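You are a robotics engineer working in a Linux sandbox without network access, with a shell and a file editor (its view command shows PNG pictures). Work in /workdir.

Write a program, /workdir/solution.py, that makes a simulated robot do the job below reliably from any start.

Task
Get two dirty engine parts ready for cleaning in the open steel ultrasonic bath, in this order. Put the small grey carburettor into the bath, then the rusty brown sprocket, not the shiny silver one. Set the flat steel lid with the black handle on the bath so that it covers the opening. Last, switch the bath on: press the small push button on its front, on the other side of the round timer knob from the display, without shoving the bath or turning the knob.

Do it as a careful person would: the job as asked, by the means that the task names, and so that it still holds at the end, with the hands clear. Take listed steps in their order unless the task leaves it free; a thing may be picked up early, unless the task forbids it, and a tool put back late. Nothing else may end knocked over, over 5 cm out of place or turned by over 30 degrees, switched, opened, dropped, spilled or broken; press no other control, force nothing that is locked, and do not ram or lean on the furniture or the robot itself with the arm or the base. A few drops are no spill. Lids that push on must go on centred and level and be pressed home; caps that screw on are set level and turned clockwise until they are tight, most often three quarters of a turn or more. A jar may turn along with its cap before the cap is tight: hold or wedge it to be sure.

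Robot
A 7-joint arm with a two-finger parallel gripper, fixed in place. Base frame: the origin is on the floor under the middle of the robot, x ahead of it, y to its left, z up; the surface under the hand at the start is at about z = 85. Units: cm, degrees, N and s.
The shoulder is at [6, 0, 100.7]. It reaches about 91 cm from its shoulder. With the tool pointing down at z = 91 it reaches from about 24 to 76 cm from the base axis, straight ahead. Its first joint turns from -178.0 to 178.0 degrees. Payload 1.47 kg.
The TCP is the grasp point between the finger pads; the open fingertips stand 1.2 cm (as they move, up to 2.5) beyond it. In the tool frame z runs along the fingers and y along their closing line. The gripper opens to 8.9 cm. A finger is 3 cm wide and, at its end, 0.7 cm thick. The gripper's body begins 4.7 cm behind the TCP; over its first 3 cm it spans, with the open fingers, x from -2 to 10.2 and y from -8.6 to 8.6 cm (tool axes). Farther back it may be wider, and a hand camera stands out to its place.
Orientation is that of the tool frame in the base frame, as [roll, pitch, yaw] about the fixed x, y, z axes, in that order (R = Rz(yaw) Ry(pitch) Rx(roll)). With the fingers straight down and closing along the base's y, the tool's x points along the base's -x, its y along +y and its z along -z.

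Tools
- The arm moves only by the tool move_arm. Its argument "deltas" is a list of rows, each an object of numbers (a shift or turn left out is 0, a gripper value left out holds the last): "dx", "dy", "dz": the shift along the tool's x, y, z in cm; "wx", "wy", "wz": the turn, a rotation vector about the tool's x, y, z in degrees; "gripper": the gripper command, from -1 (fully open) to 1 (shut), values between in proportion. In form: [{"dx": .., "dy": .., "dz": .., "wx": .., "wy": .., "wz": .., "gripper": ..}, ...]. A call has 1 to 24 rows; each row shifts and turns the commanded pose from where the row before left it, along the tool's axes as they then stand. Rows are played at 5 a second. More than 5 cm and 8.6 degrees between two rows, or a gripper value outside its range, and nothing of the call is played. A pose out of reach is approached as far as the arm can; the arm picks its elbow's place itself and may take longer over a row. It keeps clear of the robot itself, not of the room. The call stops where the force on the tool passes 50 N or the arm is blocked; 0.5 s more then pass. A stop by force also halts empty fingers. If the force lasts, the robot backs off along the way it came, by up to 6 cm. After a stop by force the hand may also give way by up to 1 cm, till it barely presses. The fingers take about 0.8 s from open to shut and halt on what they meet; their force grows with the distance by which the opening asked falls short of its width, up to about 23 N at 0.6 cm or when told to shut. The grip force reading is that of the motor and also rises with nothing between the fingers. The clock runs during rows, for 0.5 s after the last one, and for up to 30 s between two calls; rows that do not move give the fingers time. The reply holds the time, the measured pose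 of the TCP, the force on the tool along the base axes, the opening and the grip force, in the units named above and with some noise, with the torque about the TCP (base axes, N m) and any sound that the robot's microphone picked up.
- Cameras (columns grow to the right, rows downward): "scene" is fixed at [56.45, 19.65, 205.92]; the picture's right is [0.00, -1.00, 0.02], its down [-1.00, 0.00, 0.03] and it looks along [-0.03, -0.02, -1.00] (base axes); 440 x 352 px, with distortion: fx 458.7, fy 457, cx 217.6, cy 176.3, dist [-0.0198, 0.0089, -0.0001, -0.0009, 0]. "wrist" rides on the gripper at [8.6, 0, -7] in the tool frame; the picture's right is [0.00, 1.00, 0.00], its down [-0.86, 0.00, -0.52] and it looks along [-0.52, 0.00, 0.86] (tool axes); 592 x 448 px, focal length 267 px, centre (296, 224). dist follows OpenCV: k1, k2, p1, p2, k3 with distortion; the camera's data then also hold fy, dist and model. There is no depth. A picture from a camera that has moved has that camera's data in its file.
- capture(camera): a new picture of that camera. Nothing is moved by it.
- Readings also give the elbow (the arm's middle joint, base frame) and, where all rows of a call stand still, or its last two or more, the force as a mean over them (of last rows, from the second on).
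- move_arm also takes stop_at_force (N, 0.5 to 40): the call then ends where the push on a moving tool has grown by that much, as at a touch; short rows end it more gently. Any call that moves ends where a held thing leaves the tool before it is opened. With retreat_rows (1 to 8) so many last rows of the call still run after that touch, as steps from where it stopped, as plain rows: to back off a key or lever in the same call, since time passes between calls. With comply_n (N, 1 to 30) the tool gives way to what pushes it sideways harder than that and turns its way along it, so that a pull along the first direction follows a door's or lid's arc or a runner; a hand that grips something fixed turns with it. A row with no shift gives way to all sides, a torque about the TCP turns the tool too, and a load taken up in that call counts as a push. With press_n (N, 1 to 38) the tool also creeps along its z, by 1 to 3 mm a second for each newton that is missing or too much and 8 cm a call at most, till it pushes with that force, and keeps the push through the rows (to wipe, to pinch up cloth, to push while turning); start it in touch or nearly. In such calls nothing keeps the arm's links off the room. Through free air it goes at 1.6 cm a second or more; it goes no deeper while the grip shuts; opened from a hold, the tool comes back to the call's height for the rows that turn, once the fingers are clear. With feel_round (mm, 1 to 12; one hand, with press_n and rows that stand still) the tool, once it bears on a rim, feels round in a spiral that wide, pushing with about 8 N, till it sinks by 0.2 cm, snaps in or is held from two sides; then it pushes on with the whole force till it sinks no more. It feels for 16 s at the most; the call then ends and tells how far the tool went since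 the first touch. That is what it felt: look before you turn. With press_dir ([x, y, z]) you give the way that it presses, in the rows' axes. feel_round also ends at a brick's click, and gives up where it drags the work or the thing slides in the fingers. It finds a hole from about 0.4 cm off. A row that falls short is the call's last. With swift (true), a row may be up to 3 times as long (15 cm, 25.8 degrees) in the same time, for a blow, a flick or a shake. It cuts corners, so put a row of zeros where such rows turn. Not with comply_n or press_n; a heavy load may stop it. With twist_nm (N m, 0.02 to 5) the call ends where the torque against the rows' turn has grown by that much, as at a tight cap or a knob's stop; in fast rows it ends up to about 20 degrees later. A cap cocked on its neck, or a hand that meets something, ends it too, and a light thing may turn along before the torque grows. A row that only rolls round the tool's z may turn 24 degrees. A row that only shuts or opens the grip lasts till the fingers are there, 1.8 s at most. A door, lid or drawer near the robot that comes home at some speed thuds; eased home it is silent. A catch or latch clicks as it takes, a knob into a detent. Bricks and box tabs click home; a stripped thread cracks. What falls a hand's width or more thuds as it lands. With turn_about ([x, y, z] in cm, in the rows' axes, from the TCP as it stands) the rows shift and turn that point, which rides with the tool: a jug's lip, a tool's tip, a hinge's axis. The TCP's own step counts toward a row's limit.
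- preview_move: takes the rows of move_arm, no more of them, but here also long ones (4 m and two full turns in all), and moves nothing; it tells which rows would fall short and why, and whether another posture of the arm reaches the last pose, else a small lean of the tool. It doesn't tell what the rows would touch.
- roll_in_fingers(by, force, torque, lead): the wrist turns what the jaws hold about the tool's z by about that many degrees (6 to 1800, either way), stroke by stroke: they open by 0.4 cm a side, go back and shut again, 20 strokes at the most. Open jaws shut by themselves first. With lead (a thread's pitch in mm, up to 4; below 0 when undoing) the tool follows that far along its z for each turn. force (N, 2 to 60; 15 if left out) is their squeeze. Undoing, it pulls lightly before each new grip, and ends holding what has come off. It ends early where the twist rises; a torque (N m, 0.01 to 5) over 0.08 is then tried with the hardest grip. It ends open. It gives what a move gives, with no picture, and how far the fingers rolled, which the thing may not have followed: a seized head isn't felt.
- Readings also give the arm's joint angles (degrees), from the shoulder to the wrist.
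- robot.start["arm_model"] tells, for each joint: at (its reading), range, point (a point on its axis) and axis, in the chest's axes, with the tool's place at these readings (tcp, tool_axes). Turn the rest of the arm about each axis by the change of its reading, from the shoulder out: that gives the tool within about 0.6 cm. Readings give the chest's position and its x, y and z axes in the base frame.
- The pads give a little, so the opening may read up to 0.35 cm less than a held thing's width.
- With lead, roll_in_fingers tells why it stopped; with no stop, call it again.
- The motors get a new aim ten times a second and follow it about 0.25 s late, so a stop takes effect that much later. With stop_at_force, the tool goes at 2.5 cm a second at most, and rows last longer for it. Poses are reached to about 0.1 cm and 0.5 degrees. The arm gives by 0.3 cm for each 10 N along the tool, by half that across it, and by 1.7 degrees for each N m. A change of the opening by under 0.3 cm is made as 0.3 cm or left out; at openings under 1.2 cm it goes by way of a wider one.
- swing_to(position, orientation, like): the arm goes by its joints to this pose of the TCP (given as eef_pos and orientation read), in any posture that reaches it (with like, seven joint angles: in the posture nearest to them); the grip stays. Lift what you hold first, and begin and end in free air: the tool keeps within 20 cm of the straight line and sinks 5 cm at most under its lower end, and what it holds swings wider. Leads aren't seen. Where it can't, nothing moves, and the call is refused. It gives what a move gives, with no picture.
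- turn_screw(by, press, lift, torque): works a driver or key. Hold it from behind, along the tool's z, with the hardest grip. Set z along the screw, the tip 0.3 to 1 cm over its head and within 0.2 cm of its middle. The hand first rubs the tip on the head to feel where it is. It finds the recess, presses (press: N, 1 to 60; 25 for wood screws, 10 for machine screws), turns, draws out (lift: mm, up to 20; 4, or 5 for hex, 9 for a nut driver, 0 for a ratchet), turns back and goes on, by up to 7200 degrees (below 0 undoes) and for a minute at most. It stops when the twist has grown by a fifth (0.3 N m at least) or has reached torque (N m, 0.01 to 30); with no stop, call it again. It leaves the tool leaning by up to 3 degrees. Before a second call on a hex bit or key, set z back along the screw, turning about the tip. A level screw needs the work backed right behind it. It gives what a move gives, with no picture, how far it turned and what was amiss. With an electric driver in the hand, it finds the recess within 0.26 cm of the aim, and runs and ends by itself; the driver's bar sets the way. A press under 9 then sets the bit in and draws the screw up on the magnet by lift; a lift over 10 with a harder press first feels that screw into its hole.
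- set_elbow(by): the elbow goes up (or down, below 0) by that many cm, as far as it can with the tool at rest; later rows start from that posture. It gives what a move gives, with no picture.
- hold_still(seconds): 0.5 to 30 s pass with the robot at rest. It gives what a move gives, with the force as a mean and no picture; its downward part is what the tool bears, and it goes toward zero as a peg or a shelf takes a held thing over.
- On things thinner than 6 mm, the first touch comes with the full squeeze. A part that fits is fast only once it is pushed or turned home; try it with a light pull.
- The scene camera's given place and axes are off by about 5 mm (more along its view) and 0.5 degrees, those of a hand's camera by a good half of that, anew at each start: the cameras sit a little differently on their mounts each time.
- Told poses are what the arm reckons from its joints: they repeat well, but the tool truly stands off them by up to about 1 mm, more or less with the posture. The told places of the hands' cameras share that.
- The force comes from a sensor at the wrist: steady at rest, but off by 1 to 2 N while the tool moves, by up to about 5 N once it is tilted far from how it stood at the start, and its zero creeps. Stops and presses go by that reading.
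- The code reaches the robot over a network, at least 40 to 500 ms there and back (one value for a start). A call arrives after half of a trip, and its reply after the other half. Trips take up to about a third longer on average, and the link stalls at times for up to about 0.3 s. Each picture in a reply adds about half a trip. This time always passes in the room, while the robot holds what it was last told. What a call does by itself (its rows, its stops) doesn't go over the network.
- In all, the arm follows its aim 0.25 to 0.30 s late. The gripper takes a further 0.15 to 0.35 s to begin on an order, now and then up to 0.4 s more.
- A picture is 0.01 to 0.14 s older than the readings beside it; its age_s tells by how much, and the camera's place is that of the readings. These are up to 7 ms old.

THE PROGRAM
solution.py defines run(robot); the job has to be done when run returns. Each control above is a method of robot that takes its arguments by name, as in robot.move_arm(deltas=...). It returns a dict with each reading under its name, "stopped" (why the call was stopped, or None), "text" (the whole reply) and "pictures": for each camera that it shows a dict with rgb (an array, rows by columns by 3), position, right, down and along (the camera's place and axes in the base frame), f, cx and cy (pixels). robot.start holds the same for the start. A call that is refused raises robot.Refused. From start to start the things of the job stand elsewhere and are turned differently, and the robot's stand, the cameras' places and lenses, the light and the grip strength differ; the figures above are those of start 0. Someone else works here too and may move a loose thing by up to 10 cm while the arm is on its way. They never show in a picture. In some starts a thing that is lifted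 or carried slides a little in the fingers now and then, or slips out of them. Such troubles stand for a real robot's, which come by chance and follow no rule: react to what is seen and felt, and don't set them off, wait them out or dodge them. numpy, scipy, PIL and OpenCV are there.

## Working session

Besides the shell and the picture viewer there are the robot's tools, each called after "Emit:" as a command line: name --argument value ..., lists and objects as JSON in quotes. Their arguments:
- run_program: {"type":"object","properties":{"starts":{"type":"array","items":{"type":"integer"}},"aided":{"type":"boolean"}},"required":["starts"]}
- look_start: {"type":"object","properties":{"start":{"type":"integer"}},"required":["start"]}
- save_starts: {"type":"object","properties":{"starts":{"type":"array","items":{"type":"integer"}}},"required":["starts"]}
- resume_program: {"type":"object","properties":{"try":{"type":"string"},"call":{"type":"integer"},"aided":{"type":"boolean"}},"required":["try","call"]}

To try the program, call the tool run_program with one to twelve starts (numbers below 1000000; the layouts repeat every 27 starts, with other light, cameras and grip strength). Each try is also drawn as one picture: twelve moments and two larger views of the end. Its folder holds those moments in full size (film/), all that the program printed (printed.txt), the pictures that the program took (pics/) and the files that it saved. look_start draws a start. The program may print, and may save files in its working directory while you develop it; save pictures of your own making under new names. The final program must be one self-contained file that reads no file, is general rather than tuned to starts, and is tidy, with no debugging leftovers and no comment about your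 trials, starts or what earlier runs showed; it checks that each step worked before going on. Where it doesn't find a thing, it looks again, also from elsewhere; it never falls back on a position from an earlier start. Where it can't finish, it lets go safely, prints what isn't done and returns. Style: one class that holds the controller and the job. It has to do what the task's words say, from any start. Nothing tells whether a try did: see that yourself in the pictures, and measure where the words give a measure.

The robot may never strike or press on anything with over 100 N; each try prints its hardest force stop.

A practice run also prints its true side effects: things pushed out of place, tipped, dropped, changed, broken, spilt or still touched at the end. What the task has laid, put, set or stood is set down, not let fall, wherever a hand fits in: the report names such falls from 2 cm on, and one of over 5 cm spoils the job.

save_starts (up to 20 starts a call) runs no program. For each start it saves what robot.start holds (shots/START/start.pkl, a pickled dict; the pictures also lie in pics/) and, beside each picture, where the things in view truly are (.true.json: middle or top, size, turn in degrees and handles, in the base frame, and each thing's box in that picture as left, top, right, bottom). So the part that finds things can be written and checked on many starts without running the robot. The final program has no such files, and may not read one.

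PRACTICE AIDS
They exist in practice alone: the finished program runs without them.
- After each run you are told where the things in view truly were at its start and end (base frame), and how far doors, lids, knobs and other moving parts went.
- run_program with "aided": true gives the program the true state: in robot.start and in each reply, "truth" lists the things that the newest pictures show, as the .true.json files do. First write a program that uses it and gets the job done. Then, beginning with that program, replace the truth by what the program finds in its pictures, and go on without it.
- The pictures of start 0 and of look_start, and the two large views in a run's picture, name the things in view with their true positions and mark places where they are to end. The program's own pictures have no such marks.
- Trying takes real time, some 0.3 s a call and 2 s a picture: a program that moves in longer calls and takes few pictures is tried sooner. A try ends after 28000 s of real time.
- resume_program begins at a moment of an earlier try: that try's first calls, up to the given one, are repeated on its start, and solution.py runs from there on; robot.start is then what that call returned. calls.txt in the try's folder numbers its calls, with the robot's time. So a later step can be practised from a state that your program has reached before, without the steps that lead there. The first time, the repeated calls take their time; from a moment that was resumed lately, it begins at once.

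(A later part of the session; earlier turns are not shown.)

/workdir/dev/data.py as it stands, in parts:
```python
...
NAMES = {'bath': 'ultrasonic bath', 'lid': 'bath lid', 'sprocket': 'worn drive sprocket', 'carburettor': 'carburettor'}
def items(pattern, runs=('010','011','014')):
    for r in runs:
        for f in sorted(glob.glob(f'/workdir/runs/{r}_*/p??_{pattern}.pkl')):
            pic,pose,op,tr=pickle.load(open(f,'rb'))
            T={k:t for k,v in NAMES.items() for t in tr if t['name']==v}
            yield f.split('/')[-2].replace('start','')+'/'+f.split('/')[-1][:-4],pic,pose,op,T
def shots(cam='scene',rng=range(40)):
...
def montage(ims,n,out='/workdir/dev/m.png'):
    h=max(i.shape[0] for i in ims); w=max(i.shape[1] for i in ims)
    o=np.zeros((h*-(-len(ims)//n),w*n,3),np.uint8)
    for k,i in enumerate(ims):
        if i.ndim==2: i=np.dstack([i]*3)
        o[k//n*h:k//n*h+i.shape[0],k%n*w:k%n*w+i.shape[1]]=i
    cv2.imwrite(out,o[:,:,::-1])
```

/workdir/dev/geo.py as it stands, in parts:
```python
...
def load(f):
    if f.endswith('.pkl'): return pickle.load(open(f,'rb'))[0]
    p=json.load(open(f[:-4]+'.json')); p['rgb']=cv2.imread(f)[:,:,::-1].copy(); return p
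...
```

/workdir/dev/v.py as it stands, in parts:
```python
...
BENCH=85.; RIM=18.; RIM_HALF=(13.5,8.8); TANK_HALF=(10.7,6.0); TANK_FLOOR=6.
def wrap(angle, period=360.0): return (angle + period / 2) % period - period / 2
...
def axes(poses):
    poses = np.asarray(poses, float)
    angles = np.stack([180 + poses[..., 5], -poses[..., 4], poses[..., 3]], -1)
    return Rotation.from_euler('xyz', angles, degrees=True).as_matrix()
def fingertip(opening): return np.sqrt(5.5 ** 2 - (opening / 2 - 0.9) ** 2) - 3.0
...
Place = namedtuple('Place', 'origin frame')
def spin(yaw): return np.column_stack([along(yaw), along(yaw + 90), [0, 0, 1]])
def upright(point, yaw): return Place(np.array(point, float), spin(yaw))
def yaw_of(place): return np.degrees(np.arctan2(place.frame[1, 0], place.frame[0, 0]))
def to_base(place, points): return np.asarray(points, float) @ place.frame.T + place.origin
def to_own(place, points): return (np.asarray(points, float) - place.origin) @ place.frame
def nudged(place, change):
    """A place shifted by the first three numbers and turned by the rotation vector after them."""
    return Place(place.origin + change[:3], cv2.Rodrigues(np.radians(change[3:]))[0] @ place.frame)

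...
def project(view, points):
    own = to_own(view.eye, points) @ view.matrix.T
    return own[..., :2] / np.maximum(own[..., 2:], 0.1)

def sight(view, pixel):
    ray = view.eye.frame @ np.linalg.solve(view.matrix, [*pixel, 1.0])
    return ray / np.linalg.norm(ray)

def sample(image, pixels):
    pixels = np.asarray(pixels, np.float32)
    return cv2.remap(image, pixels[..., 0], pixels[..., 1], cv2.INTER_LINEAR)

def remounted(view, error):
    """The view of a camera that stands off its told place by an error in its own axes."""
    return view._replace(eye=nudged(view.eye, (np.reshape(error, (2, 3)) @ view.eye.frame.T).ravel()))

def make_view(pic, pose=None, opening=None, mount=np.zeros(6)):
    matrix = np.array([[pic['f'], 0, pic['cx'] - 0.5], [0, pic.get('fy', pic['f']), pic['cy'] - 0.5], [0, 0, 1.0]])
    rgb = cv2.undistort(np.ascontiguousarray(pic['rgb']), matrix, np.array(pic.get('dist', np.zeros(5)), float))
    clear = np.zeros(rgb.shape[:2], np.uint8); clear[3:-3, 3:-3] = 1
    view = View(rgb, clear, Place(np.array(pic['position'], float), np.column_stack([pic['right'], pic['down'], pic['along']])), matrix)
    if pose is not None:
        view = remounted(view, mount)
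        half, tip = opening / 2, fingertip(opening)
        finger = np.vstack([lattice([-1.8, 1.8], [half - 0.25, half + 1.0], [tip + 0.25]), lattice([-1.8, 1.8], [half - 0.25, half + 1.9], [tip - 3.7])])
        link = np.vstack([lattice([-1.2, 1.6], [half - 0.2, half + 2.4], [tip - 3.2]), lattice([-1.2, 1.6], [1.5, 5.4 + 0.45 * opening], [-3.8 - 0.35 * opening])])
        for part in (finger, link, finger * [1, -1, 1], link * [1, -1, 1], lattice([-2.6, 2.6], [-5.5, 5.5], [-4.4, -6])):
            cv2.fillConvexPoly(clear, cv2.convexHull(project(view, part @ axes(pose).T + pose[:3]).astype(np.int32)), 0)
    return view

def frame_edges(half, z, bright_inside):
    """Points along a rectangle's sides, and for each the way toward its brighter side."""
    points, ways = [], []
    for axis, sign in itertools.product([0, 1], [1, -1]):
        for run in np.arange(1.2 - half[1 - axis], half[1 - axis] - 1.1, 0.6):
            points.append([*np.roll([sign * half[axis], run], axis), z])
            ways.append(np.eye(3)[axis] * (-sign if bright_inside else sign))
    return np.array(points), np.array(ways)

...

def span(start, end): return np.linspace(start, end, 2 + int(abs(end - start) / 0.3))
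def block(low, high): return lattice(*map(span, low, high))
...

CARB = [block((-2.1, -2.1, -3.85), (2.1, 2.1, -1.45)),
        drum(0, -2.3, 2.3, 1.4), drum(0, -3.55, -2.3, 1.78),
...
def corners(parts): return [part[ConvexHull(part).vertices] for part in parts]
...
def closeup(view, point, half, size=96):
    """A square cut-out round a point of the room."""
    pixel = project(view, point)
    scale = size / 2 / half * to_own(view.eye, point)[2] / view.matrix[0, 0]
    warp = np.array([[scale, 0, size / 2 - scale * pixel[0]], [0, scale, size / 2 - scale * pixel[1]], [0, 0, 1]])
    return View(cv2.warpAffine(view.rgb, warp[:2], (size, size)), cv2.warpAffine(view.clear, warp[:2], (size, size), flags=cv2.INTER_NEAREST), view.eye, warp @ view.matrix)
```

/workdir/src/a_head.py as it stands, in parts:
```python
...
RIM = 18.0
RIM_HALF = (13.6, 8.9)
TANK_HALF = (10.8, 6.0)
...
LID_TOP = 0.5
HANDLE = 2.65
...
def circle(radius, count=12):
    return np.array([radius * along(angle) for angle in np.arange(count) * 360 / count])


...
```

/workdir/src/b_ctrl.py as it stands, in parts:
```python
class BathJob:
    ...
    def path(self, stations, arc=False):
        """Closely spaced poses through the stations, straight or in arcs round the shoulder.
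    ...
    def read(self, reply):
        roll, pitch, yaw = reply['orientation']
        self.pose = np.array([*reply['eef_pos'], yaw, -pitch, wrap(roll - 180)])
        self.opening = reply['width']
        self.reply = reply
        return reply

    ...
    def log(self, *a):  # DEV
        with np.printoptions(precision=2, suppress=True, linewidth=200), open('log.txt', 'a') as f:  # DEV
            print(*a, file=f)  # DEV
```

View /workdir/dev/m.png

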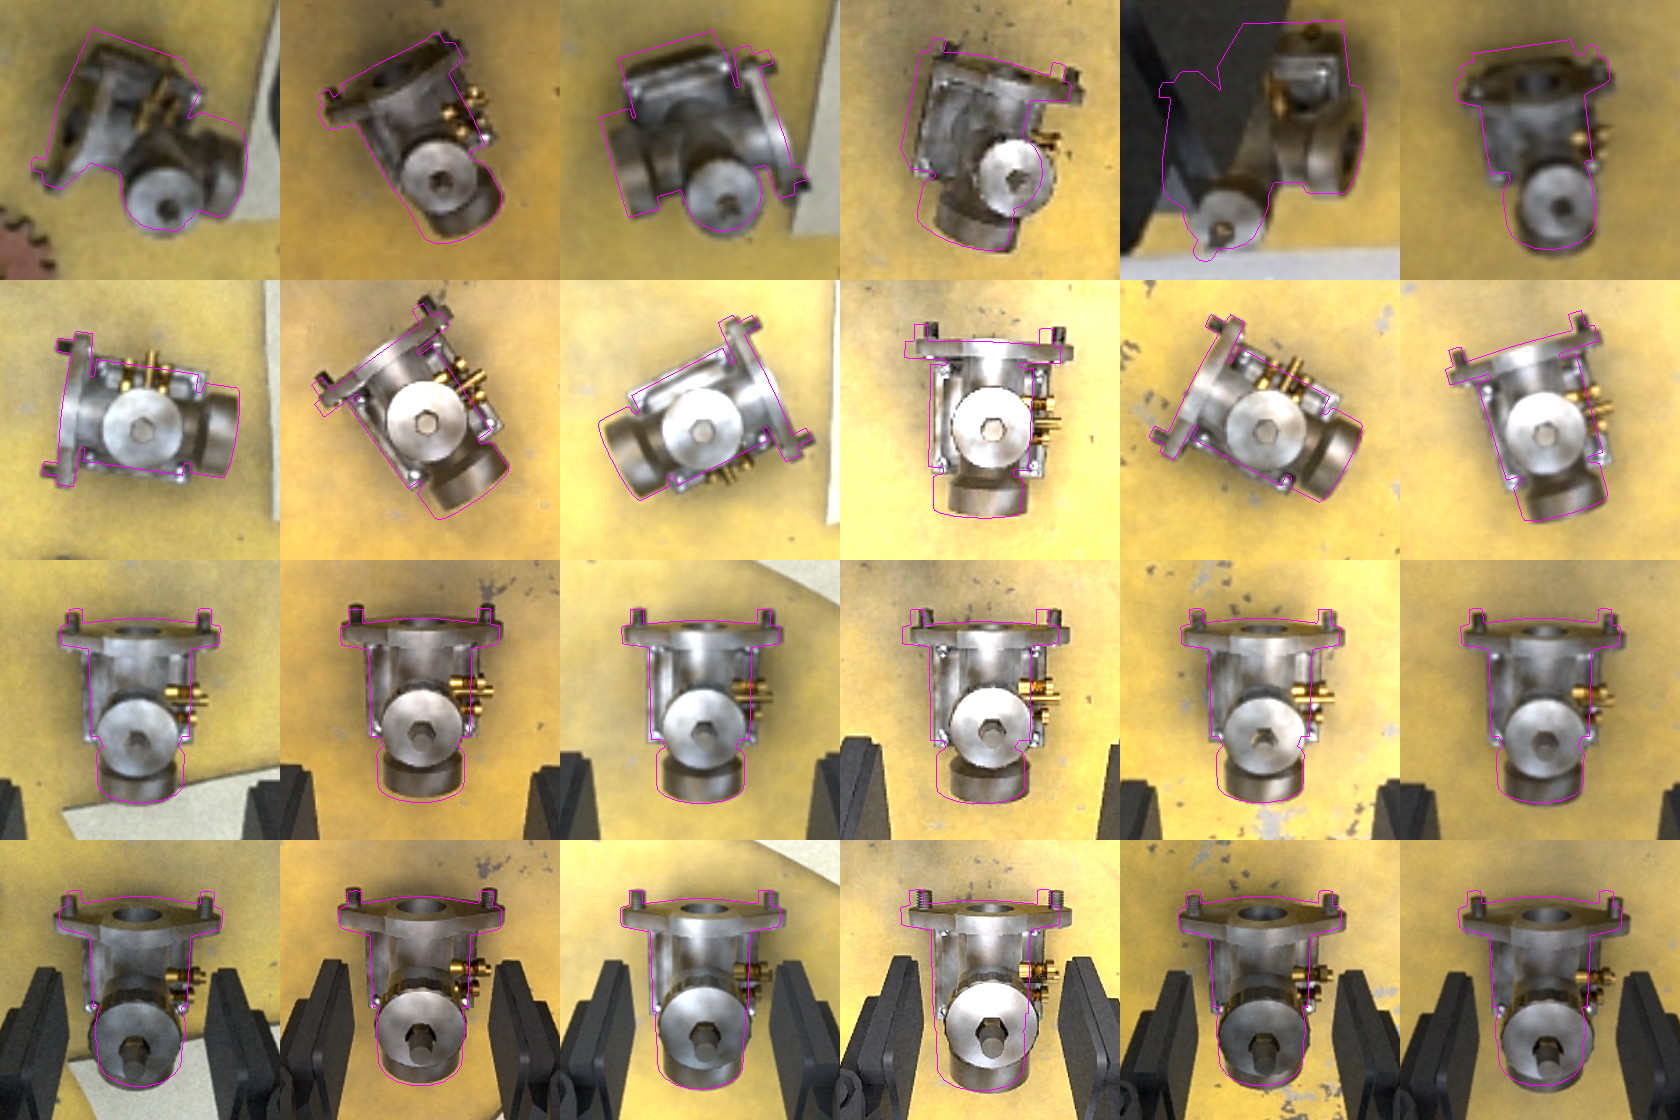

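```bash
cd /workdir && python3 - <<'EOF'
s=open('dev/v.py').read()
a=s.index('def remounted'); b=s.index('def make_view')
s=s[:a]+'''def remounted(view, error):
    """The view of a camera that stands off its told place by an error along its own axes."""
    return view._replace(eye=Place(to_base(view.eye, error), view.eye.frame))

'''+s[b:].replace('mount=np.zeros(6)','mount=np.zeros(3)')
a=s.index('def frame_edges'); b=s.index('def span(')
s=s[:a]+'''def dashes(*lines, pitch=0.6):
    """Short pieces along the polylines, as pairs of points, leaving out the corners."""
    pieces = []
    for line in lines:
        for a, b in zip(line, line[1:]):
            points = np.linspace(a, b, 4 + int(np.linalg.norm(np.subtract(b, a)) / pitch))[1:-1]
            pieces += zip(points, points[1:])
    return np.array(pieces)

def rectangle(half, z):
    return np.array([(x * half[0], y * half[1], z) for x, y in [(1, 1), (-1, 1), (-1, -1), (1, -1), (1, 1)]])

RIM_EDGES = dashes(rectangle(RIM_HALF, RIM), rectangle(TANK_HALF, RIM)[::-1])

def finger_edges(opening, g=(1.5, 1.5, 0, 0, 0.7)):
    half, tip = opening / 2 + g[2], fingertip(opening) + g[3]
    line = np.array([(g[0], half + g[4], tip), (g[0], half, tip), (-g[1], half, tip), (-g[1], half, tip - 3)])
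    return dashes(line[::-1], line * [1, -1, 1], pitch=0.15)

def find_edges(view, pieces, reach, hidden=True):
    """Near each piece in sight, the strongest step up in brightness toward its left.

    Gives the middles of the pieces that have one, with the steps' pixels and normals.
    """
    ends = project(view, pieces)
    normals = np.diff(ends, axis=1)[:, 0, ::-1] * [1, -1]
    normals /= np.linalg.norm(normals, axis=1, keepdims=True) + 1e-9
    lines = ends.mean(1)[:, None] + np.arange(-reach, reach + 0.01, 0.25)[:, None] * normals[:, None]
    grey = cv2.GaussianBlur(view.rgb.astype(np.float32) @ np.float32([0.25, 0.25, 0.5]), (0, 0), 0.8)
    steps = sample(grey, lines + normals[:, None]) - sample(grey, lines - normals[:, None])
    found = np.flatnonzero((steps.max(1) > 8) & (sample(view.clear, lines).min(1) | (not hidden) > 0))
    return found, lines[found, steps.argmax(1)[found]], normals[found]

def fit_rim(view, bath, fingers=None, dbg=False):
    """Fit the bath to its rim's edges; with the fingers' edges given, also the camera's mounting error."""
    def state(change):
        place = nudged(bath, [*change[:2], 0, 0, 0, change[2]])
        return place, remounted(view, change[3:] * (fingers is not None)), to_base(place, RIM_EDGES)
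    def misses(change):
        _, seen, rim = state(change)
        return np.concatenate([np.sum((project(seen, pieces[index].mean(1)) - pixels) * normals, axis=1)
                               for pieces, (index, pixels, normals) in zip([rim, fingers], found)] + [change[3:]])
    change = np.zeros(6)
    scale = view.matrix[0, 0] / np.linalg.norm(view.eye.origin - to_base(bath, [0, 0, RIM]))
    for reach in np.maximum(2.0, scale * np.array([1.6, 1.0, 0.5, 0.3])):
        _, seen, rim = state(change)
        found = [find_edges(seen, rim, reach)]
        if fingers is not None:
            found.append(find_edges(seen, fingers, reach, False))
        change = least_squares(misses, change, loss='cauchy', f_scale=reach / 5).x
    r=misses(change)
    share = np.sum(np.abs(r[:len(found[0][0])]) < 1) / len(RIM_EDGES)
    if dbg: return state(change)[0], share, change[3:], r, found
    return state(change)[0], share, change[3:]

'''+s[b:]
s=s.replace("CARB = [block((-2.1, -2.1, -3.85), (2.1, 2.1, -1.45)),","CARB = [block((-2.0, -2.0, -3.85), (2.0, 2.0, -1.6)), block((-2.25, -2.25, -1.6), (2.25, 2.25, -1.3)),")
open('dev/v.py','w').write(s)
EOF
cat > dev/t5.py <<'EOF'
import sys,time; sys.path.insert(0,'/workdir/dev')
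from data import *; from v import *
L=[x for x in items('bath') if x[0].endswith('p02_bath')]
ims=[]
def go(g,show=False):
  E=[];mounts={}
  for tag,pic,pose,op,T in L:
    v=make_view(pic,pose,op); b=T['bath']; tr=upright([*b['centre'][:2],85],b['yaw'])
    F=finger_edges(op,g)@axes(pose).T+pose[:3]
    p,share,m,r,found=fit_rim(v,nudged(tr,[.7,-.6,0,0,0,2]),F,True)
    n=len(found[0][0]); rf=r[n:-3]; ix=found[1][0]
    E.append([*to_own(tr,p.origin)[:2],*m,np.mean(np.abs(rf)<1)]); mounts[tag.split('/')[0]]=m
    if show:
        print(tag,to_own(tr,p.origin)[:2].round(2),round(wrap(yaw_of(p)-b['yaw']),1),round(share,2),m.round(2),len(rf),np.mean(np.abs(rf)<1).round(2))
        im=cv2.resize(v.rgb[250:410,130:470],None,fx=2.5,fy=2.5,interpolation=cv2.INTER_CUBIC); im=np.clip(im*1.7,0,255).astype(np.uint8)
        for q in project(remounted(v,m),F.mean(1)): cv2.circle(im,tuple(((q-[130,250]+.5)*2.5-.5).round().astype(int).tolist()),1,(255,0,0),-1)
        ims.append(im)
  E=np.array(E); print(g,E.mean(0).round(2),E.std(0).round(2)); return mounts
m=go(eval(sys.argv[1]),True); pickle.dump(m,open('/workdir/dev/mounts.pkl','wb'))
montage(ims[:4],2)
EOF
python3 dev/t5.py "(1.5,1.5,0,0,.7)"
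```

```text
011_1/p02_bath [0.33 0.13] -0.5 0.98 [ 0.32 -0.12 -0.03] 66 0.73
011_2/p02_bath [ 0.24 -0.1 ] -0.3 0.98 [0.17 0.09 0.27] 93 0.44
011_3/p02_bath [-0.03  0.03] 0.0 0.98 [-0.11 -0.24 -0.01] 94 0.85
011_4/p02_bath [0.17 0.01] -0.2 0.99 [ 0.02  0.28 -0.71] 92 0.43
011_5/p02_bath [0.21 0.2 ] -0.9 0.97 [ 0.38 -0.13 -0.15] 53 0.92
014_10/p02_bath [-0.18  0.13] -0.4 0.98 [ 0.02 -0.14  0.2 ] 94 0.54
014_12/p02_bath [0.06 0.09] 0.0 0.98 [ 0.08 -0.3  -0.3 ] 94 0.53
014_13/p02_bath [ 0.09 -0.07] -0.5 0.97 [-0.25 -0.03  0.17] 93 0.6
014_15/p02_bath [0.22 0.15] -0.3 0.97 [-0.01 -0.13 -0.25] 94 0.52
014_16/p02_bath [0.17 0.04] -0.3 0.93 [-0.27 -0.02  0.22] 94 0.77
014_17/p02_bath [-0.07 -0.14] 0.2 0.98 [-0.16  0.09 -0.64] 88 0.43
014_6/p02_bath [0.02 0.21] -0.2 0.97 [ 0.17 -0.02 -0.57] 94 0.54
014_7/p02_bath [-0.01 -0.29] 0.1 0.98 [-0.2   0.17  0.1 ] 64 0.61
014_8/p02_bath [-0.03  0.23] -0.3 1.0 [0.06 0.02 0.33] 94 0.52
014_9/p02_bath [-0.   -0.07] -0.1 0.97 [ 0.19 -0.05  0.44] 94 0.45
(1.5, 1.5, 0, 0, 0.7) [ 0.08  0.04  0.03 -0.03 -0.06  0.59] [0.14 0.14 0.19 0.15 0.35 0.15]
```

View /workdir/dev/m.png

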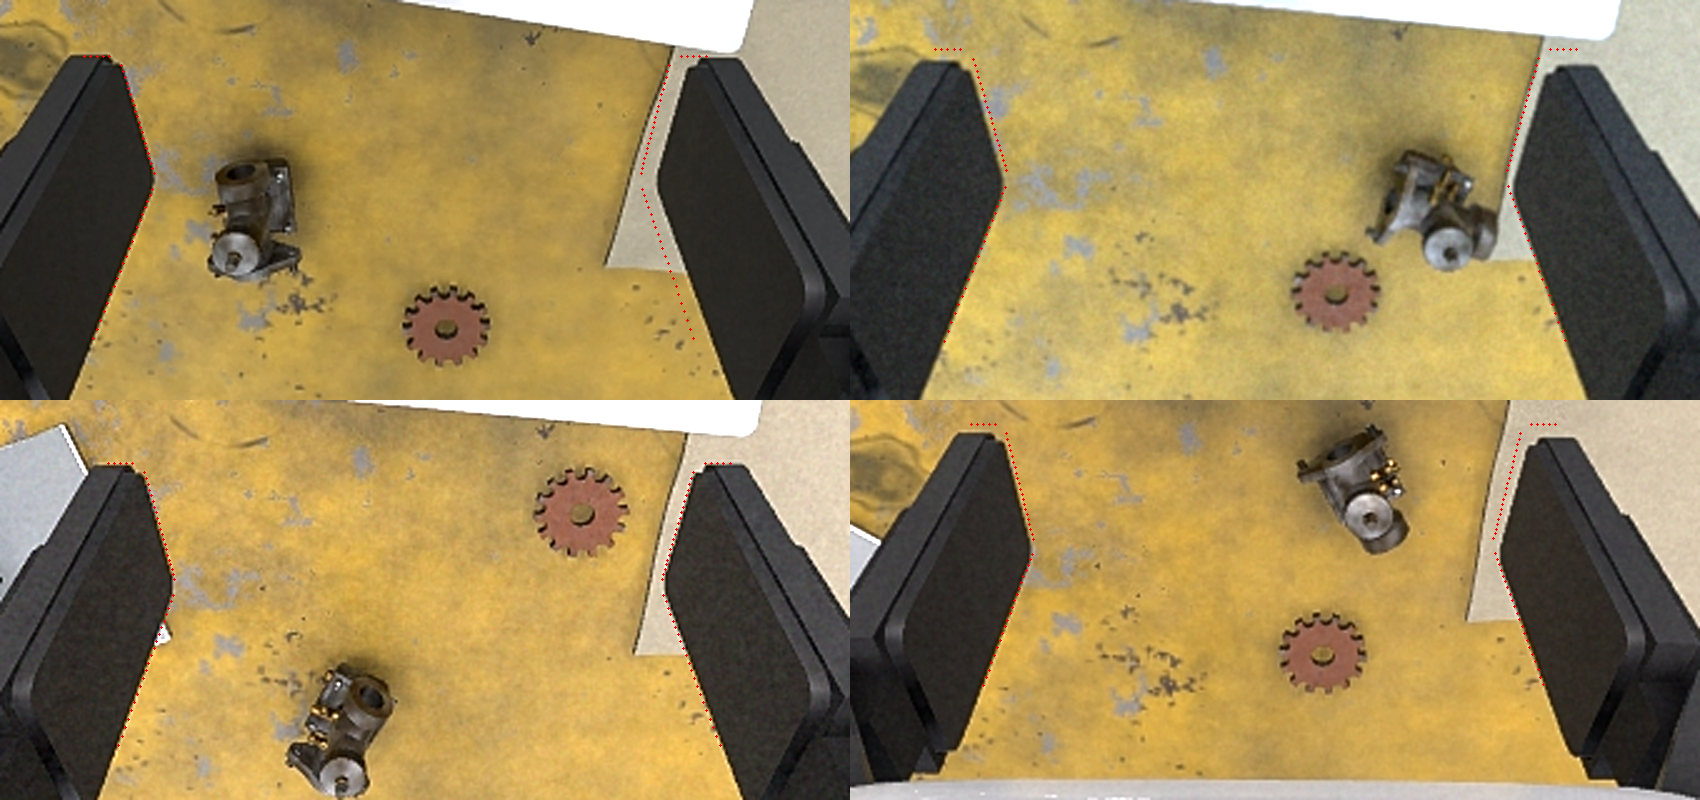

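```bash
cd /workdir && cat > dev/t6.py <<'EOF'
import sys,time; sys.path.insert(0,'/workdir/dev')
from data import *; from v import *
L=[x for x in items('bath') if x[0].endswith('p02_bath')]
mounts=pickle.load(open('/workdir/dev/mounts.pkl','rb'))
g=np.array([1.45,1.5,.1,-.15,.7]); M=np.array([[0,0,mounts[x[0].split('/')[0]][2]] for x in L]); Z=M[:,2].copy()
def line(op,g):
    half, tip = op / 2 + g[2], fingertip(op) + g[3]
    l=np.array([(g[0], half + g[4], tip), (g[0], half, tip), (-g[1], half, tip), (-g[1], half, tip - 3)])
    out=[]
    for ll in (l[::-1],l*[1,-1,1]):
        for a,b in zip(ll,ll[1:]):
            p=np.linspace(a,b,14)[2:-2]; out+=zip(p,p[1:])
    return np.array(out)
for reach in (12,8,5,3):
    D=[]
    for (tag,pic,pose,op,T),m in zip(L,M):
        v=make_view(pic,pose,op); D.append((v,pose,op,find_edges(remounted(v,m),line(op,g)@axes(pose).T+pose[:3],reach,False)))
    def res(x):
        g=np.r_[x[:4],.7]; out=[]
        for i,(v,pose,op,(ix,px,nm)) in enumerate(D):
            m=np.r_[x[4+2*i:6+2*i],Z[i]]
            out+= [np.sum((project(remounted(v,m),line(op,g)[ix].mean(1)@axes(pose).T+pose[:3])-px)*nm,1), m[:2]*3]
        return np.concatenate(out)
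    s=least_squares(res,np.r_[g[:4],M[:,:2].ravel()],loss='soft_l1',f_scale=1,max_nfev=10); x=s.x
    g=np.r_[x[:4],.7]; M[:,:2]=x[4:].reshape(-1,2); print(g.round(3),M.mean(0).round(2),M.std(0).round(2),np.median(np.abs(s.fun)))
EOF
python3 dev/t6.py
```

```text
[0.816 2.405 0.436 0.574 0.7  ] [-0.   -0.   -0.06] [0.18 0.11 0.35] 0.4598049303944227
[0.889 2.299 0.392 0.495 0.7  ] [-0.    0.   -0.06] [0.18 0.11 0.35] 0.4830449377907516
[0.838 2.364 0.42  0.546 0.7  ] [-0.    0.   -0.06] [0.18 0.11 0.35] 0.5011199948836327
[0.862 2.333 0.406 0.52  0.7  ] [-0.    0.   -0.06] [0.18 0.11 0.35] 0.4995217829251755
```

```bash
cd /workdir && sed -i 's/        return np.concatenate(out)/        return np.concatenate(out+[[1000*(x[2]-.1)]])/' dev/t6.py && python3 dev/t6.py | tail -1
```

```text
[ 1.354  1.641  0.1   -0.035  0.7  ] [-0.    0.   -0.06] [0.17 0.1  0.35] 0.4956531838258492
```

```bash
cd /workdir && python3 dev/t5.py "(1.35,1.64,0.1,-.035,.7)"; sed -i 's/change = least_squares(misses, change, loss=.cauchy., f_scale=reach \/ 5).x/change = least_squares(misses, change, loss="cauchy", f_scale=reach \/ 3).x/' dev/v.py;  python3 dev/t5.py "(1.35,1.64,0.1,-.035,.7)" | tail -1
```

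```text
011_1/p02_bath [ 0.23 -0.06] -0.5 0.98 [0.19 0.04 0.05] 92 0.74
011_2/p02_bath [ 0.21 -0.03] -0.3 0.98 [0.16 0.03 0.24] 92 0.96
011_3/p02_bath [-0.04 -0.  ] 0.1 0.98 [-0.11 -0.17 -0.11] 92 0.96
011_4/p02_bath [0.15 0.07] -0.2 1.0 [-0.01  0.23 -0.75] 92 0.91
011_5/p02_bath [0.15 0.03] -0.9 0.97 [ 0.28  0.02 -0.12] 92 0.52
014_10/p02_bath [-0.09  0.01] -0.4 0.98 [ 0.1  -0.01  0.2 ] 92 1.0
014_12/p02_bath [-0.01 -0.05] 0.0 0.98 [-0.01 -0.17 -0.28] 92 1.0
014_13/p02_bath [ 0.07 -0.03] -0.5 0.98 [-0.27 -0.05  0.11] 92 0.88
014_15/p02_bath [0.15 0.01] -0.3 0.98 [-0.1  -0.   -0.25] 92 0.98
014_16/p02_bath [0.18 0.01] -0.3 0.96 [-0.28  0.03  0.12] 92 0.86
014_17/p02_bath [-0.09 -0.02] 0.2 0.98 [-0.16 -0.04 -0.65] 91 0.95
014_6/p02_bath [-0.01  0.1 ] -0.2 0.97 [ 0.11  0.09 -0.6 ] 92 0.97
014_7/p02_bath [-0.02 -0.18] 0.1 0.98 [-0.2   0.06  0.1 ] 92 0.46
014_8/p02_bath [0.06 0.11] -0.3 1.0 [0.15 0.15 0.34] 92 1.0
014_9/p02_bath [-0.01 -0.03] -0.1 0.98 [ 0.19 -0.07  0.37] 92 1.0
(1.35, 1.64, 0.1, -0.035, 0.7) [ 0.06 -0.    0.    0.01 -0.08  0.88] [0.11 0.07 0.17 0.1  0.35 0.17]
(1.35, 1.64, 0.1, -0.035, 0.7) [ 0.06 -0.   -0.    0.01 -0.08  0.89] [0.1  0.06 0.17 0.1  0.35 0.17]
```

```bash
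cd /workdir && sed -i 's/g=(1.5, 1.5, 0, 0, 0.7)/g=(1.35, 1.64, 0.1, -0.035, 0.7)/' dev/v.py && cat > dev/t7.py <<'EOF'
import sys,time; sys.path.insert(0,'/workdir/dev')
from data import *; from v import *
mounts=pickle.load(open('/workdir/dev/mounts.pkl','rb'))
def seg(cu):
    rgb=cu.rgb.copy(); n=len(rgb)
    r=np.hypot(*(np.mgrid[:n,:n]-n/2+.5))/(n/2)
    ring=(r>.85)&(cu.clear>0)
    back=np.median(rgb[ring],axis=0)
    rgb[cu.clear==0]=back
    val=rgb.max(2)/back.max()
    lab=np.where(r>.85,cv2.GC_BGD,np.where((val<.62)|(r<.2),cv2.GC_PR_FGD,cv2.GC_PR_BGD)).astype(np.uint8)
    lab[cu.clear==0]=cv2.GC_BGD
    init=lab&1
    cv2.grabCut(rgb,lab,None,None,None,3,cv2.GC_INIT_WITH_MASK)
    return lab&1,init
ims=[]
rng=np.random.default_rng(0)
for pat in ('carburettor_look','carb_lying','carb_around','carburettor_near','bath','setback'):
    for k,(tag,pic,pose,op,T) in enumerate(items(pat,('011','014'))):
        run=tag.split('/')[0]; c=T.get('carburettor')
        if not c or pic['rgb'].shape[1]<500: continue
        if pat=='bath' and (c['centre'][2]<92 or k%9): continue
        if pat=='carburettor_near' and c['tilt']<20: continue
        if pat in('carb_around','setback') and k%2: continue
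        v=make_view(pic,pose,op,mounts[run])
        o=np.array(c['centre'])-[0,0,.4]+rng.normal(0,.4,3)
        cu=closeup(v,o,7,112)
        if cu.clear.mean()<.5: continue
        m,init=seg(cu); im=np.clip(cu.rgb*1.3,0,255).astype(np.uint8); im=cv2.resize(im,None,fx=1.5,fy=1.5)
        cv2.drawContours(im,cv2.findContours(cv2.resize(m,None,fx=1.5,fy=1.5),cv2.RETR_LIST,cv2.CHAIN_APPROX_NONE)[0],-1,(255,0,255),1); ims.append(im)
print(len(ims)); montage(ims[:60],10)
EOF
python3 dev/t7.py
```

```text
52
```

View /workdir/dev/m.png

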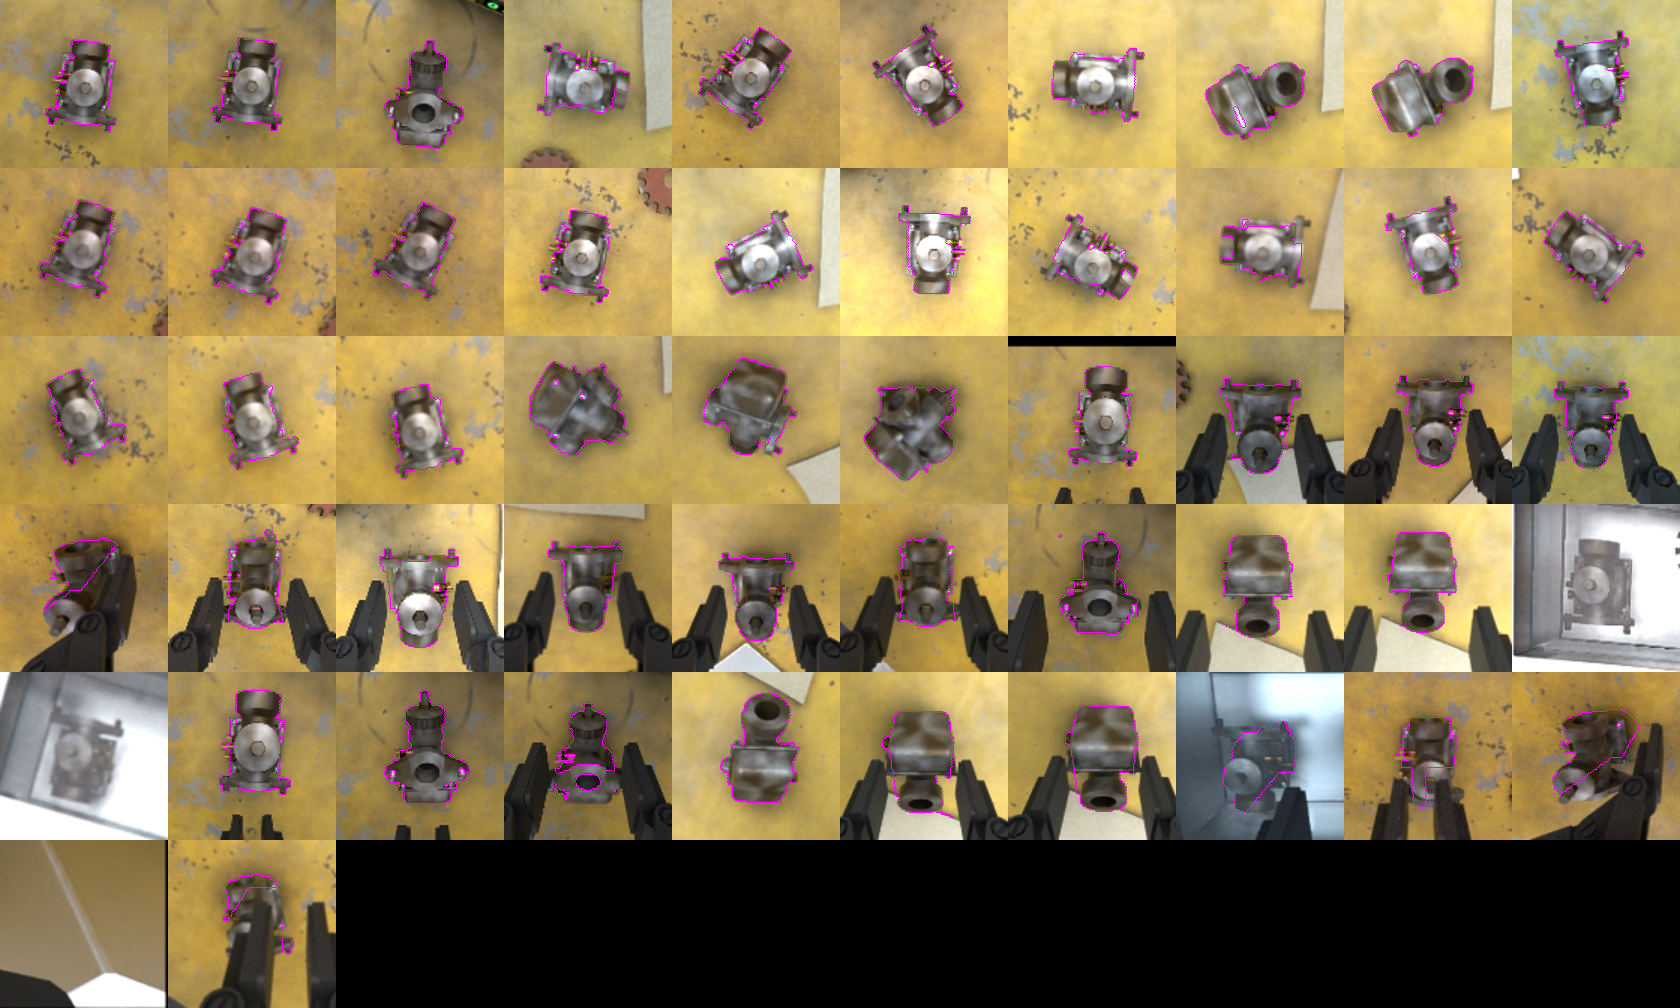

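```bash
cd /workdir && cat >> dev/v.py <<'EOF'

LID_HALF=(13.1,8.4); LID_TOP=.5; HANDLE=2.65
GRID = np.arange(-96, 96, 0.5)
def plan(view, image, z):
    """A picture redrawn as a plan of the level z, and where it is in sight."""
    points = np.dstack([*np.meshgrid(GRID, GRID), np.full((len(GRID),) * 2, z)])
    pixels = project(view, points)
    return sample(image, pixels), sample(view.clear, pixels) * (to_own(view.eye, points)[..., 2] > 1)

def peaks(score, count=5):
    """The highest local maxima of a plan, as (score, row, column)."""
    rows, columns = np.nonzero((score >= cv2.dilate(score, np.ones((15, 15)))) & (score > 0))
    return sorted(zip(score[rows, columns], rows, columns), reverse=True)[:count]

def bench_colour(view):
    colours = view.rgb[view.clear > 0][::7].astype(float)
    red, green, blue = colours.T
    yellow = (blue < 0.65 * green) & (red > 0.9 * green) & (red < 1.5 * green)
    return np.median(colours[yellow] if yellow.mean() > 0.01 else colours, axis=0)

def ramp(value, low, high):
    return np.clip((value - low) / (high - low), 0, 1).astype(np.float32)

def likeness(name, rgb, bench):
    """How much each pixel has the colour of a thing, from 0 to 1."""
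    red, green, blue = np.moveaxis(cv2.GaussianBlur(rgb.astype(np.float32), (0, 0), 0.7) + 10, 2, 0)
    if name == 'sprocket':
        slope = np.log((bench[0] + 10) / (bench[1] + 10)) / max(0.4, np.log((bench[1] + 10) / (bench[2] + 10)))
        return ramp(np.log(red / green) - slope * np.abs(np.log(green / blue)), 0.1, 0.25) * ramp(green / red, 0.35, 0.45)
    if name == 'carburettor':
        brightest = np.maximum.reduce([red, green, blue])
        return ramp(brightest / bench[0], 0.85, 0.55) * ramp(np.minimum(green, blue) / brightest, 0.35, 0.55) * ramp(red / brightest, 0.65, 0.8) * ramp(green / red, .68, .8)
    return ramp(blue / bench[0], 0.65, 0.45)

BLOBS = {'sprocket': (0.6, 2.6, 3.8, 5.5), 'carburettor': (4.0, 2.8, 5.5, 7.5), 'lid': (HANDLE, 0.6, 5.0, 8.0)}
def spot(name, view, level):
    """Spots on a level that differ from their surroundings as the thing would, as (score, point)."""
    height, core, near, far = BLOBS[name]
    image, seen = plan(view, likeness(name, view.rgb, bench_colour(view)), level + height)
    radius = np.hypot(*np.mgrid[-16:17, -16:17]) / 2
    means = []
    for region in (radius <= core, (radius >= near) & (radius <= far)):
        kernel = np.float32(region) / region.sum()
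        cover = cv2.filter2D(np.float32(seen), -1, kernel)
        means.append(np.where(cover > 0.6, cv2.filter2D(image * seen, -1, kernel) / np.maximum(cover, 0.6), np.nan))
    score = np.nan_to_num(means[0] - 1.5 * means[1]).astype(np.float32)
    return [(value, np.array([GRID[column], GRID[row], level + height])) for value, row, column in peaks(score, 12)]

def spot_bath(view):
    """Likely places of the bath, by how much of its rim's outline shows there."""
    grey, seen = plan(view, cv2.GaussianBlur(view.rgb[..., 2].astype(np.float32), (0, 0), 0.8), BENCH + RIM)
    slopes = np.array(np.gradient(cv2.GaussianBlur(grey, (0, 0), 1.0)))[::-1] * cv2.erode(seen, np.ones((7, 7)))
    slopes /= np.linalg.norm(slopes, axis=0) + 6
    yaws, scores = np.arange(0, 180, 4), []
    for yaw in yaws:
        pieces = RIM_EDGES @ spin(yaw).T
        lefts = np.cross([0, 0, 1], pieces[:, 1] - pieces[:, 0])
        columns, rows = np.round(2 * pieces.mean(1)[:, :2] + 34).astype(int).T
        kernels = np.zeros((2, 69, 69), np.float32)
        kernels[:, rows, columns] = (lefts / np.linalg.norm(lefts, axis=1, keepdims=True)).T[:2] / len(pieces)
        scores.append(sum(cv2.filter2D(slope, -1, kernel) for slope, kernel in zip(slopes, kernels)))
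    best = np.argmax(scores, axis=0)
    return [(value, upright([GRID[column], GRID[row], BENCH], yaws[best[row, column]])) for value, row, column in peaks(np.max(scores, axis=0))]
EOF
cat > dev/t8.py <<'EOF'
import sys,time; sys.path.insert(0,'/workdir/dev')
from data import *; from v import *
from multiprocessing import Pool
def one(n):
    cv2.setNumThreads(1)
    n,s,pic,T=next(shots(rng=[n])); v=make_view(pic); out={}
    for name in T:
        t=time.time()
        C=[(a,b.origin) for a,b in spot_bath(v)] if name=='bath' else spot(name,v,85.)
        C=[c for c in C if 22<np.hypot(c[1][0]-6,c[1][1])<(90 if name=='bath' else 80)]
        d=[np.linalg.norm(c[1][:2]-T[name]['centre'][:2]) for c in C]
        k=next((i for i,x in enumerate(d) if x<4),-1)
        oth=[c for i,c in enumerate(C) if d[i]>4]
        out[name]=(k,C[k][0] if k>=0 else 0,d[k] if k>=0 else 9,oth[0][0] if oth else 0,time.time()-t,oth[0][1] if oth else None)
    return out
with Pool(8) as p: R=p.map(one,range(100))
for name in NAMES:
    a=np.array([r[name][:5] for r in R if name in r]); print(name,len(a),'rank',np.bincount(a[:,0].astype(int)+1),'score',np.percentile(a[:,1],[0,5,50]).round(2),'err',np.percentile(a[:,2],[50,95,100]).round(1),'other',np.percentile(a[:,3],[50,95,100]).round(2),a[:,4].mean().round(2))
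    print('   ',[(n,r[name][0],round(float(r[name][1]),2),round(float(r[name][3]),2),r[name][5]) for n,r in enumerate(R) if name in r and r[name][0]!=0][:8])
EOF
nproc; python3 dev/t8.py
```

```text
2
bath 100 rank [  0 100] score [0.43 0.7  0.75] err [0.9 1.4 2. ] other [0.36 0.45 0.49] 6.37
    []
lid 100 rank [97  0  0  0  1  0  1  1] score [0. 0. 0.] err [9. 9. 9.] other [0.88 1.   1.  ] 0.24
    [(0, 6, 0.51, 0.69, array([ 57.  , -37.  ,  87.65])), (1, -1, 0.0, 0.9, array([ 15.5 , -38.  ,  87.65])), (2, -1, 0.0, 0.95, array([ 9.5 , 26.  , 87.65])), (3, -1, 0.0, 1.0, array([-36.  , -67.  ,  87.65])), (4, -1, 0.0, 0.7, array([-14.  ,  13.5 ,  87.65])), (5, -1, 0.0, 0.74, array([-18.  ,  18.5 ,  87.65])), (6, -1, 0.0, 0.91, array([-43.  ,  15.5 ,  87.65])), (7, -1, 0.0, 0.99, array([  4.5 , -23.  ,  87.65]))]
sprocket 100 rank [  0 100] score [0.69 0.74 0.83] err [0.9 1.8 2.2] other [0.32 0.45 0.58] 0.28
    []
carburettor 100 rank [ 4 25 26 19 18  4  4] score [0.   0.4  0.63] err [1.5 3.5 9. ] other [0.83 0.98 1.  ] 0.28
    [(0, 2, 0.57, 0.92, array([ 30. , -26.5,  89. ])), (2, 1, 0.69, 0.73, array([10. , 24.5, 89. ])), (3, 1, 0.67, 1.0, array([-35., -66.,  89.])), (5, 4, 0.64, 0.95, array([ 16., -42.,  89.])), (6, 5, 0.5, 0.87, array([-42. ,  39.5,  89. ])), (7, -1, 0.0, 0.97, array([  8., -35.,  89.])), (8, 1, 0.76, 0.83, array([-9., 26., 89.])), (9, 3, 0.6, 0.92, array([  7., -37.,  89.]))]
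```

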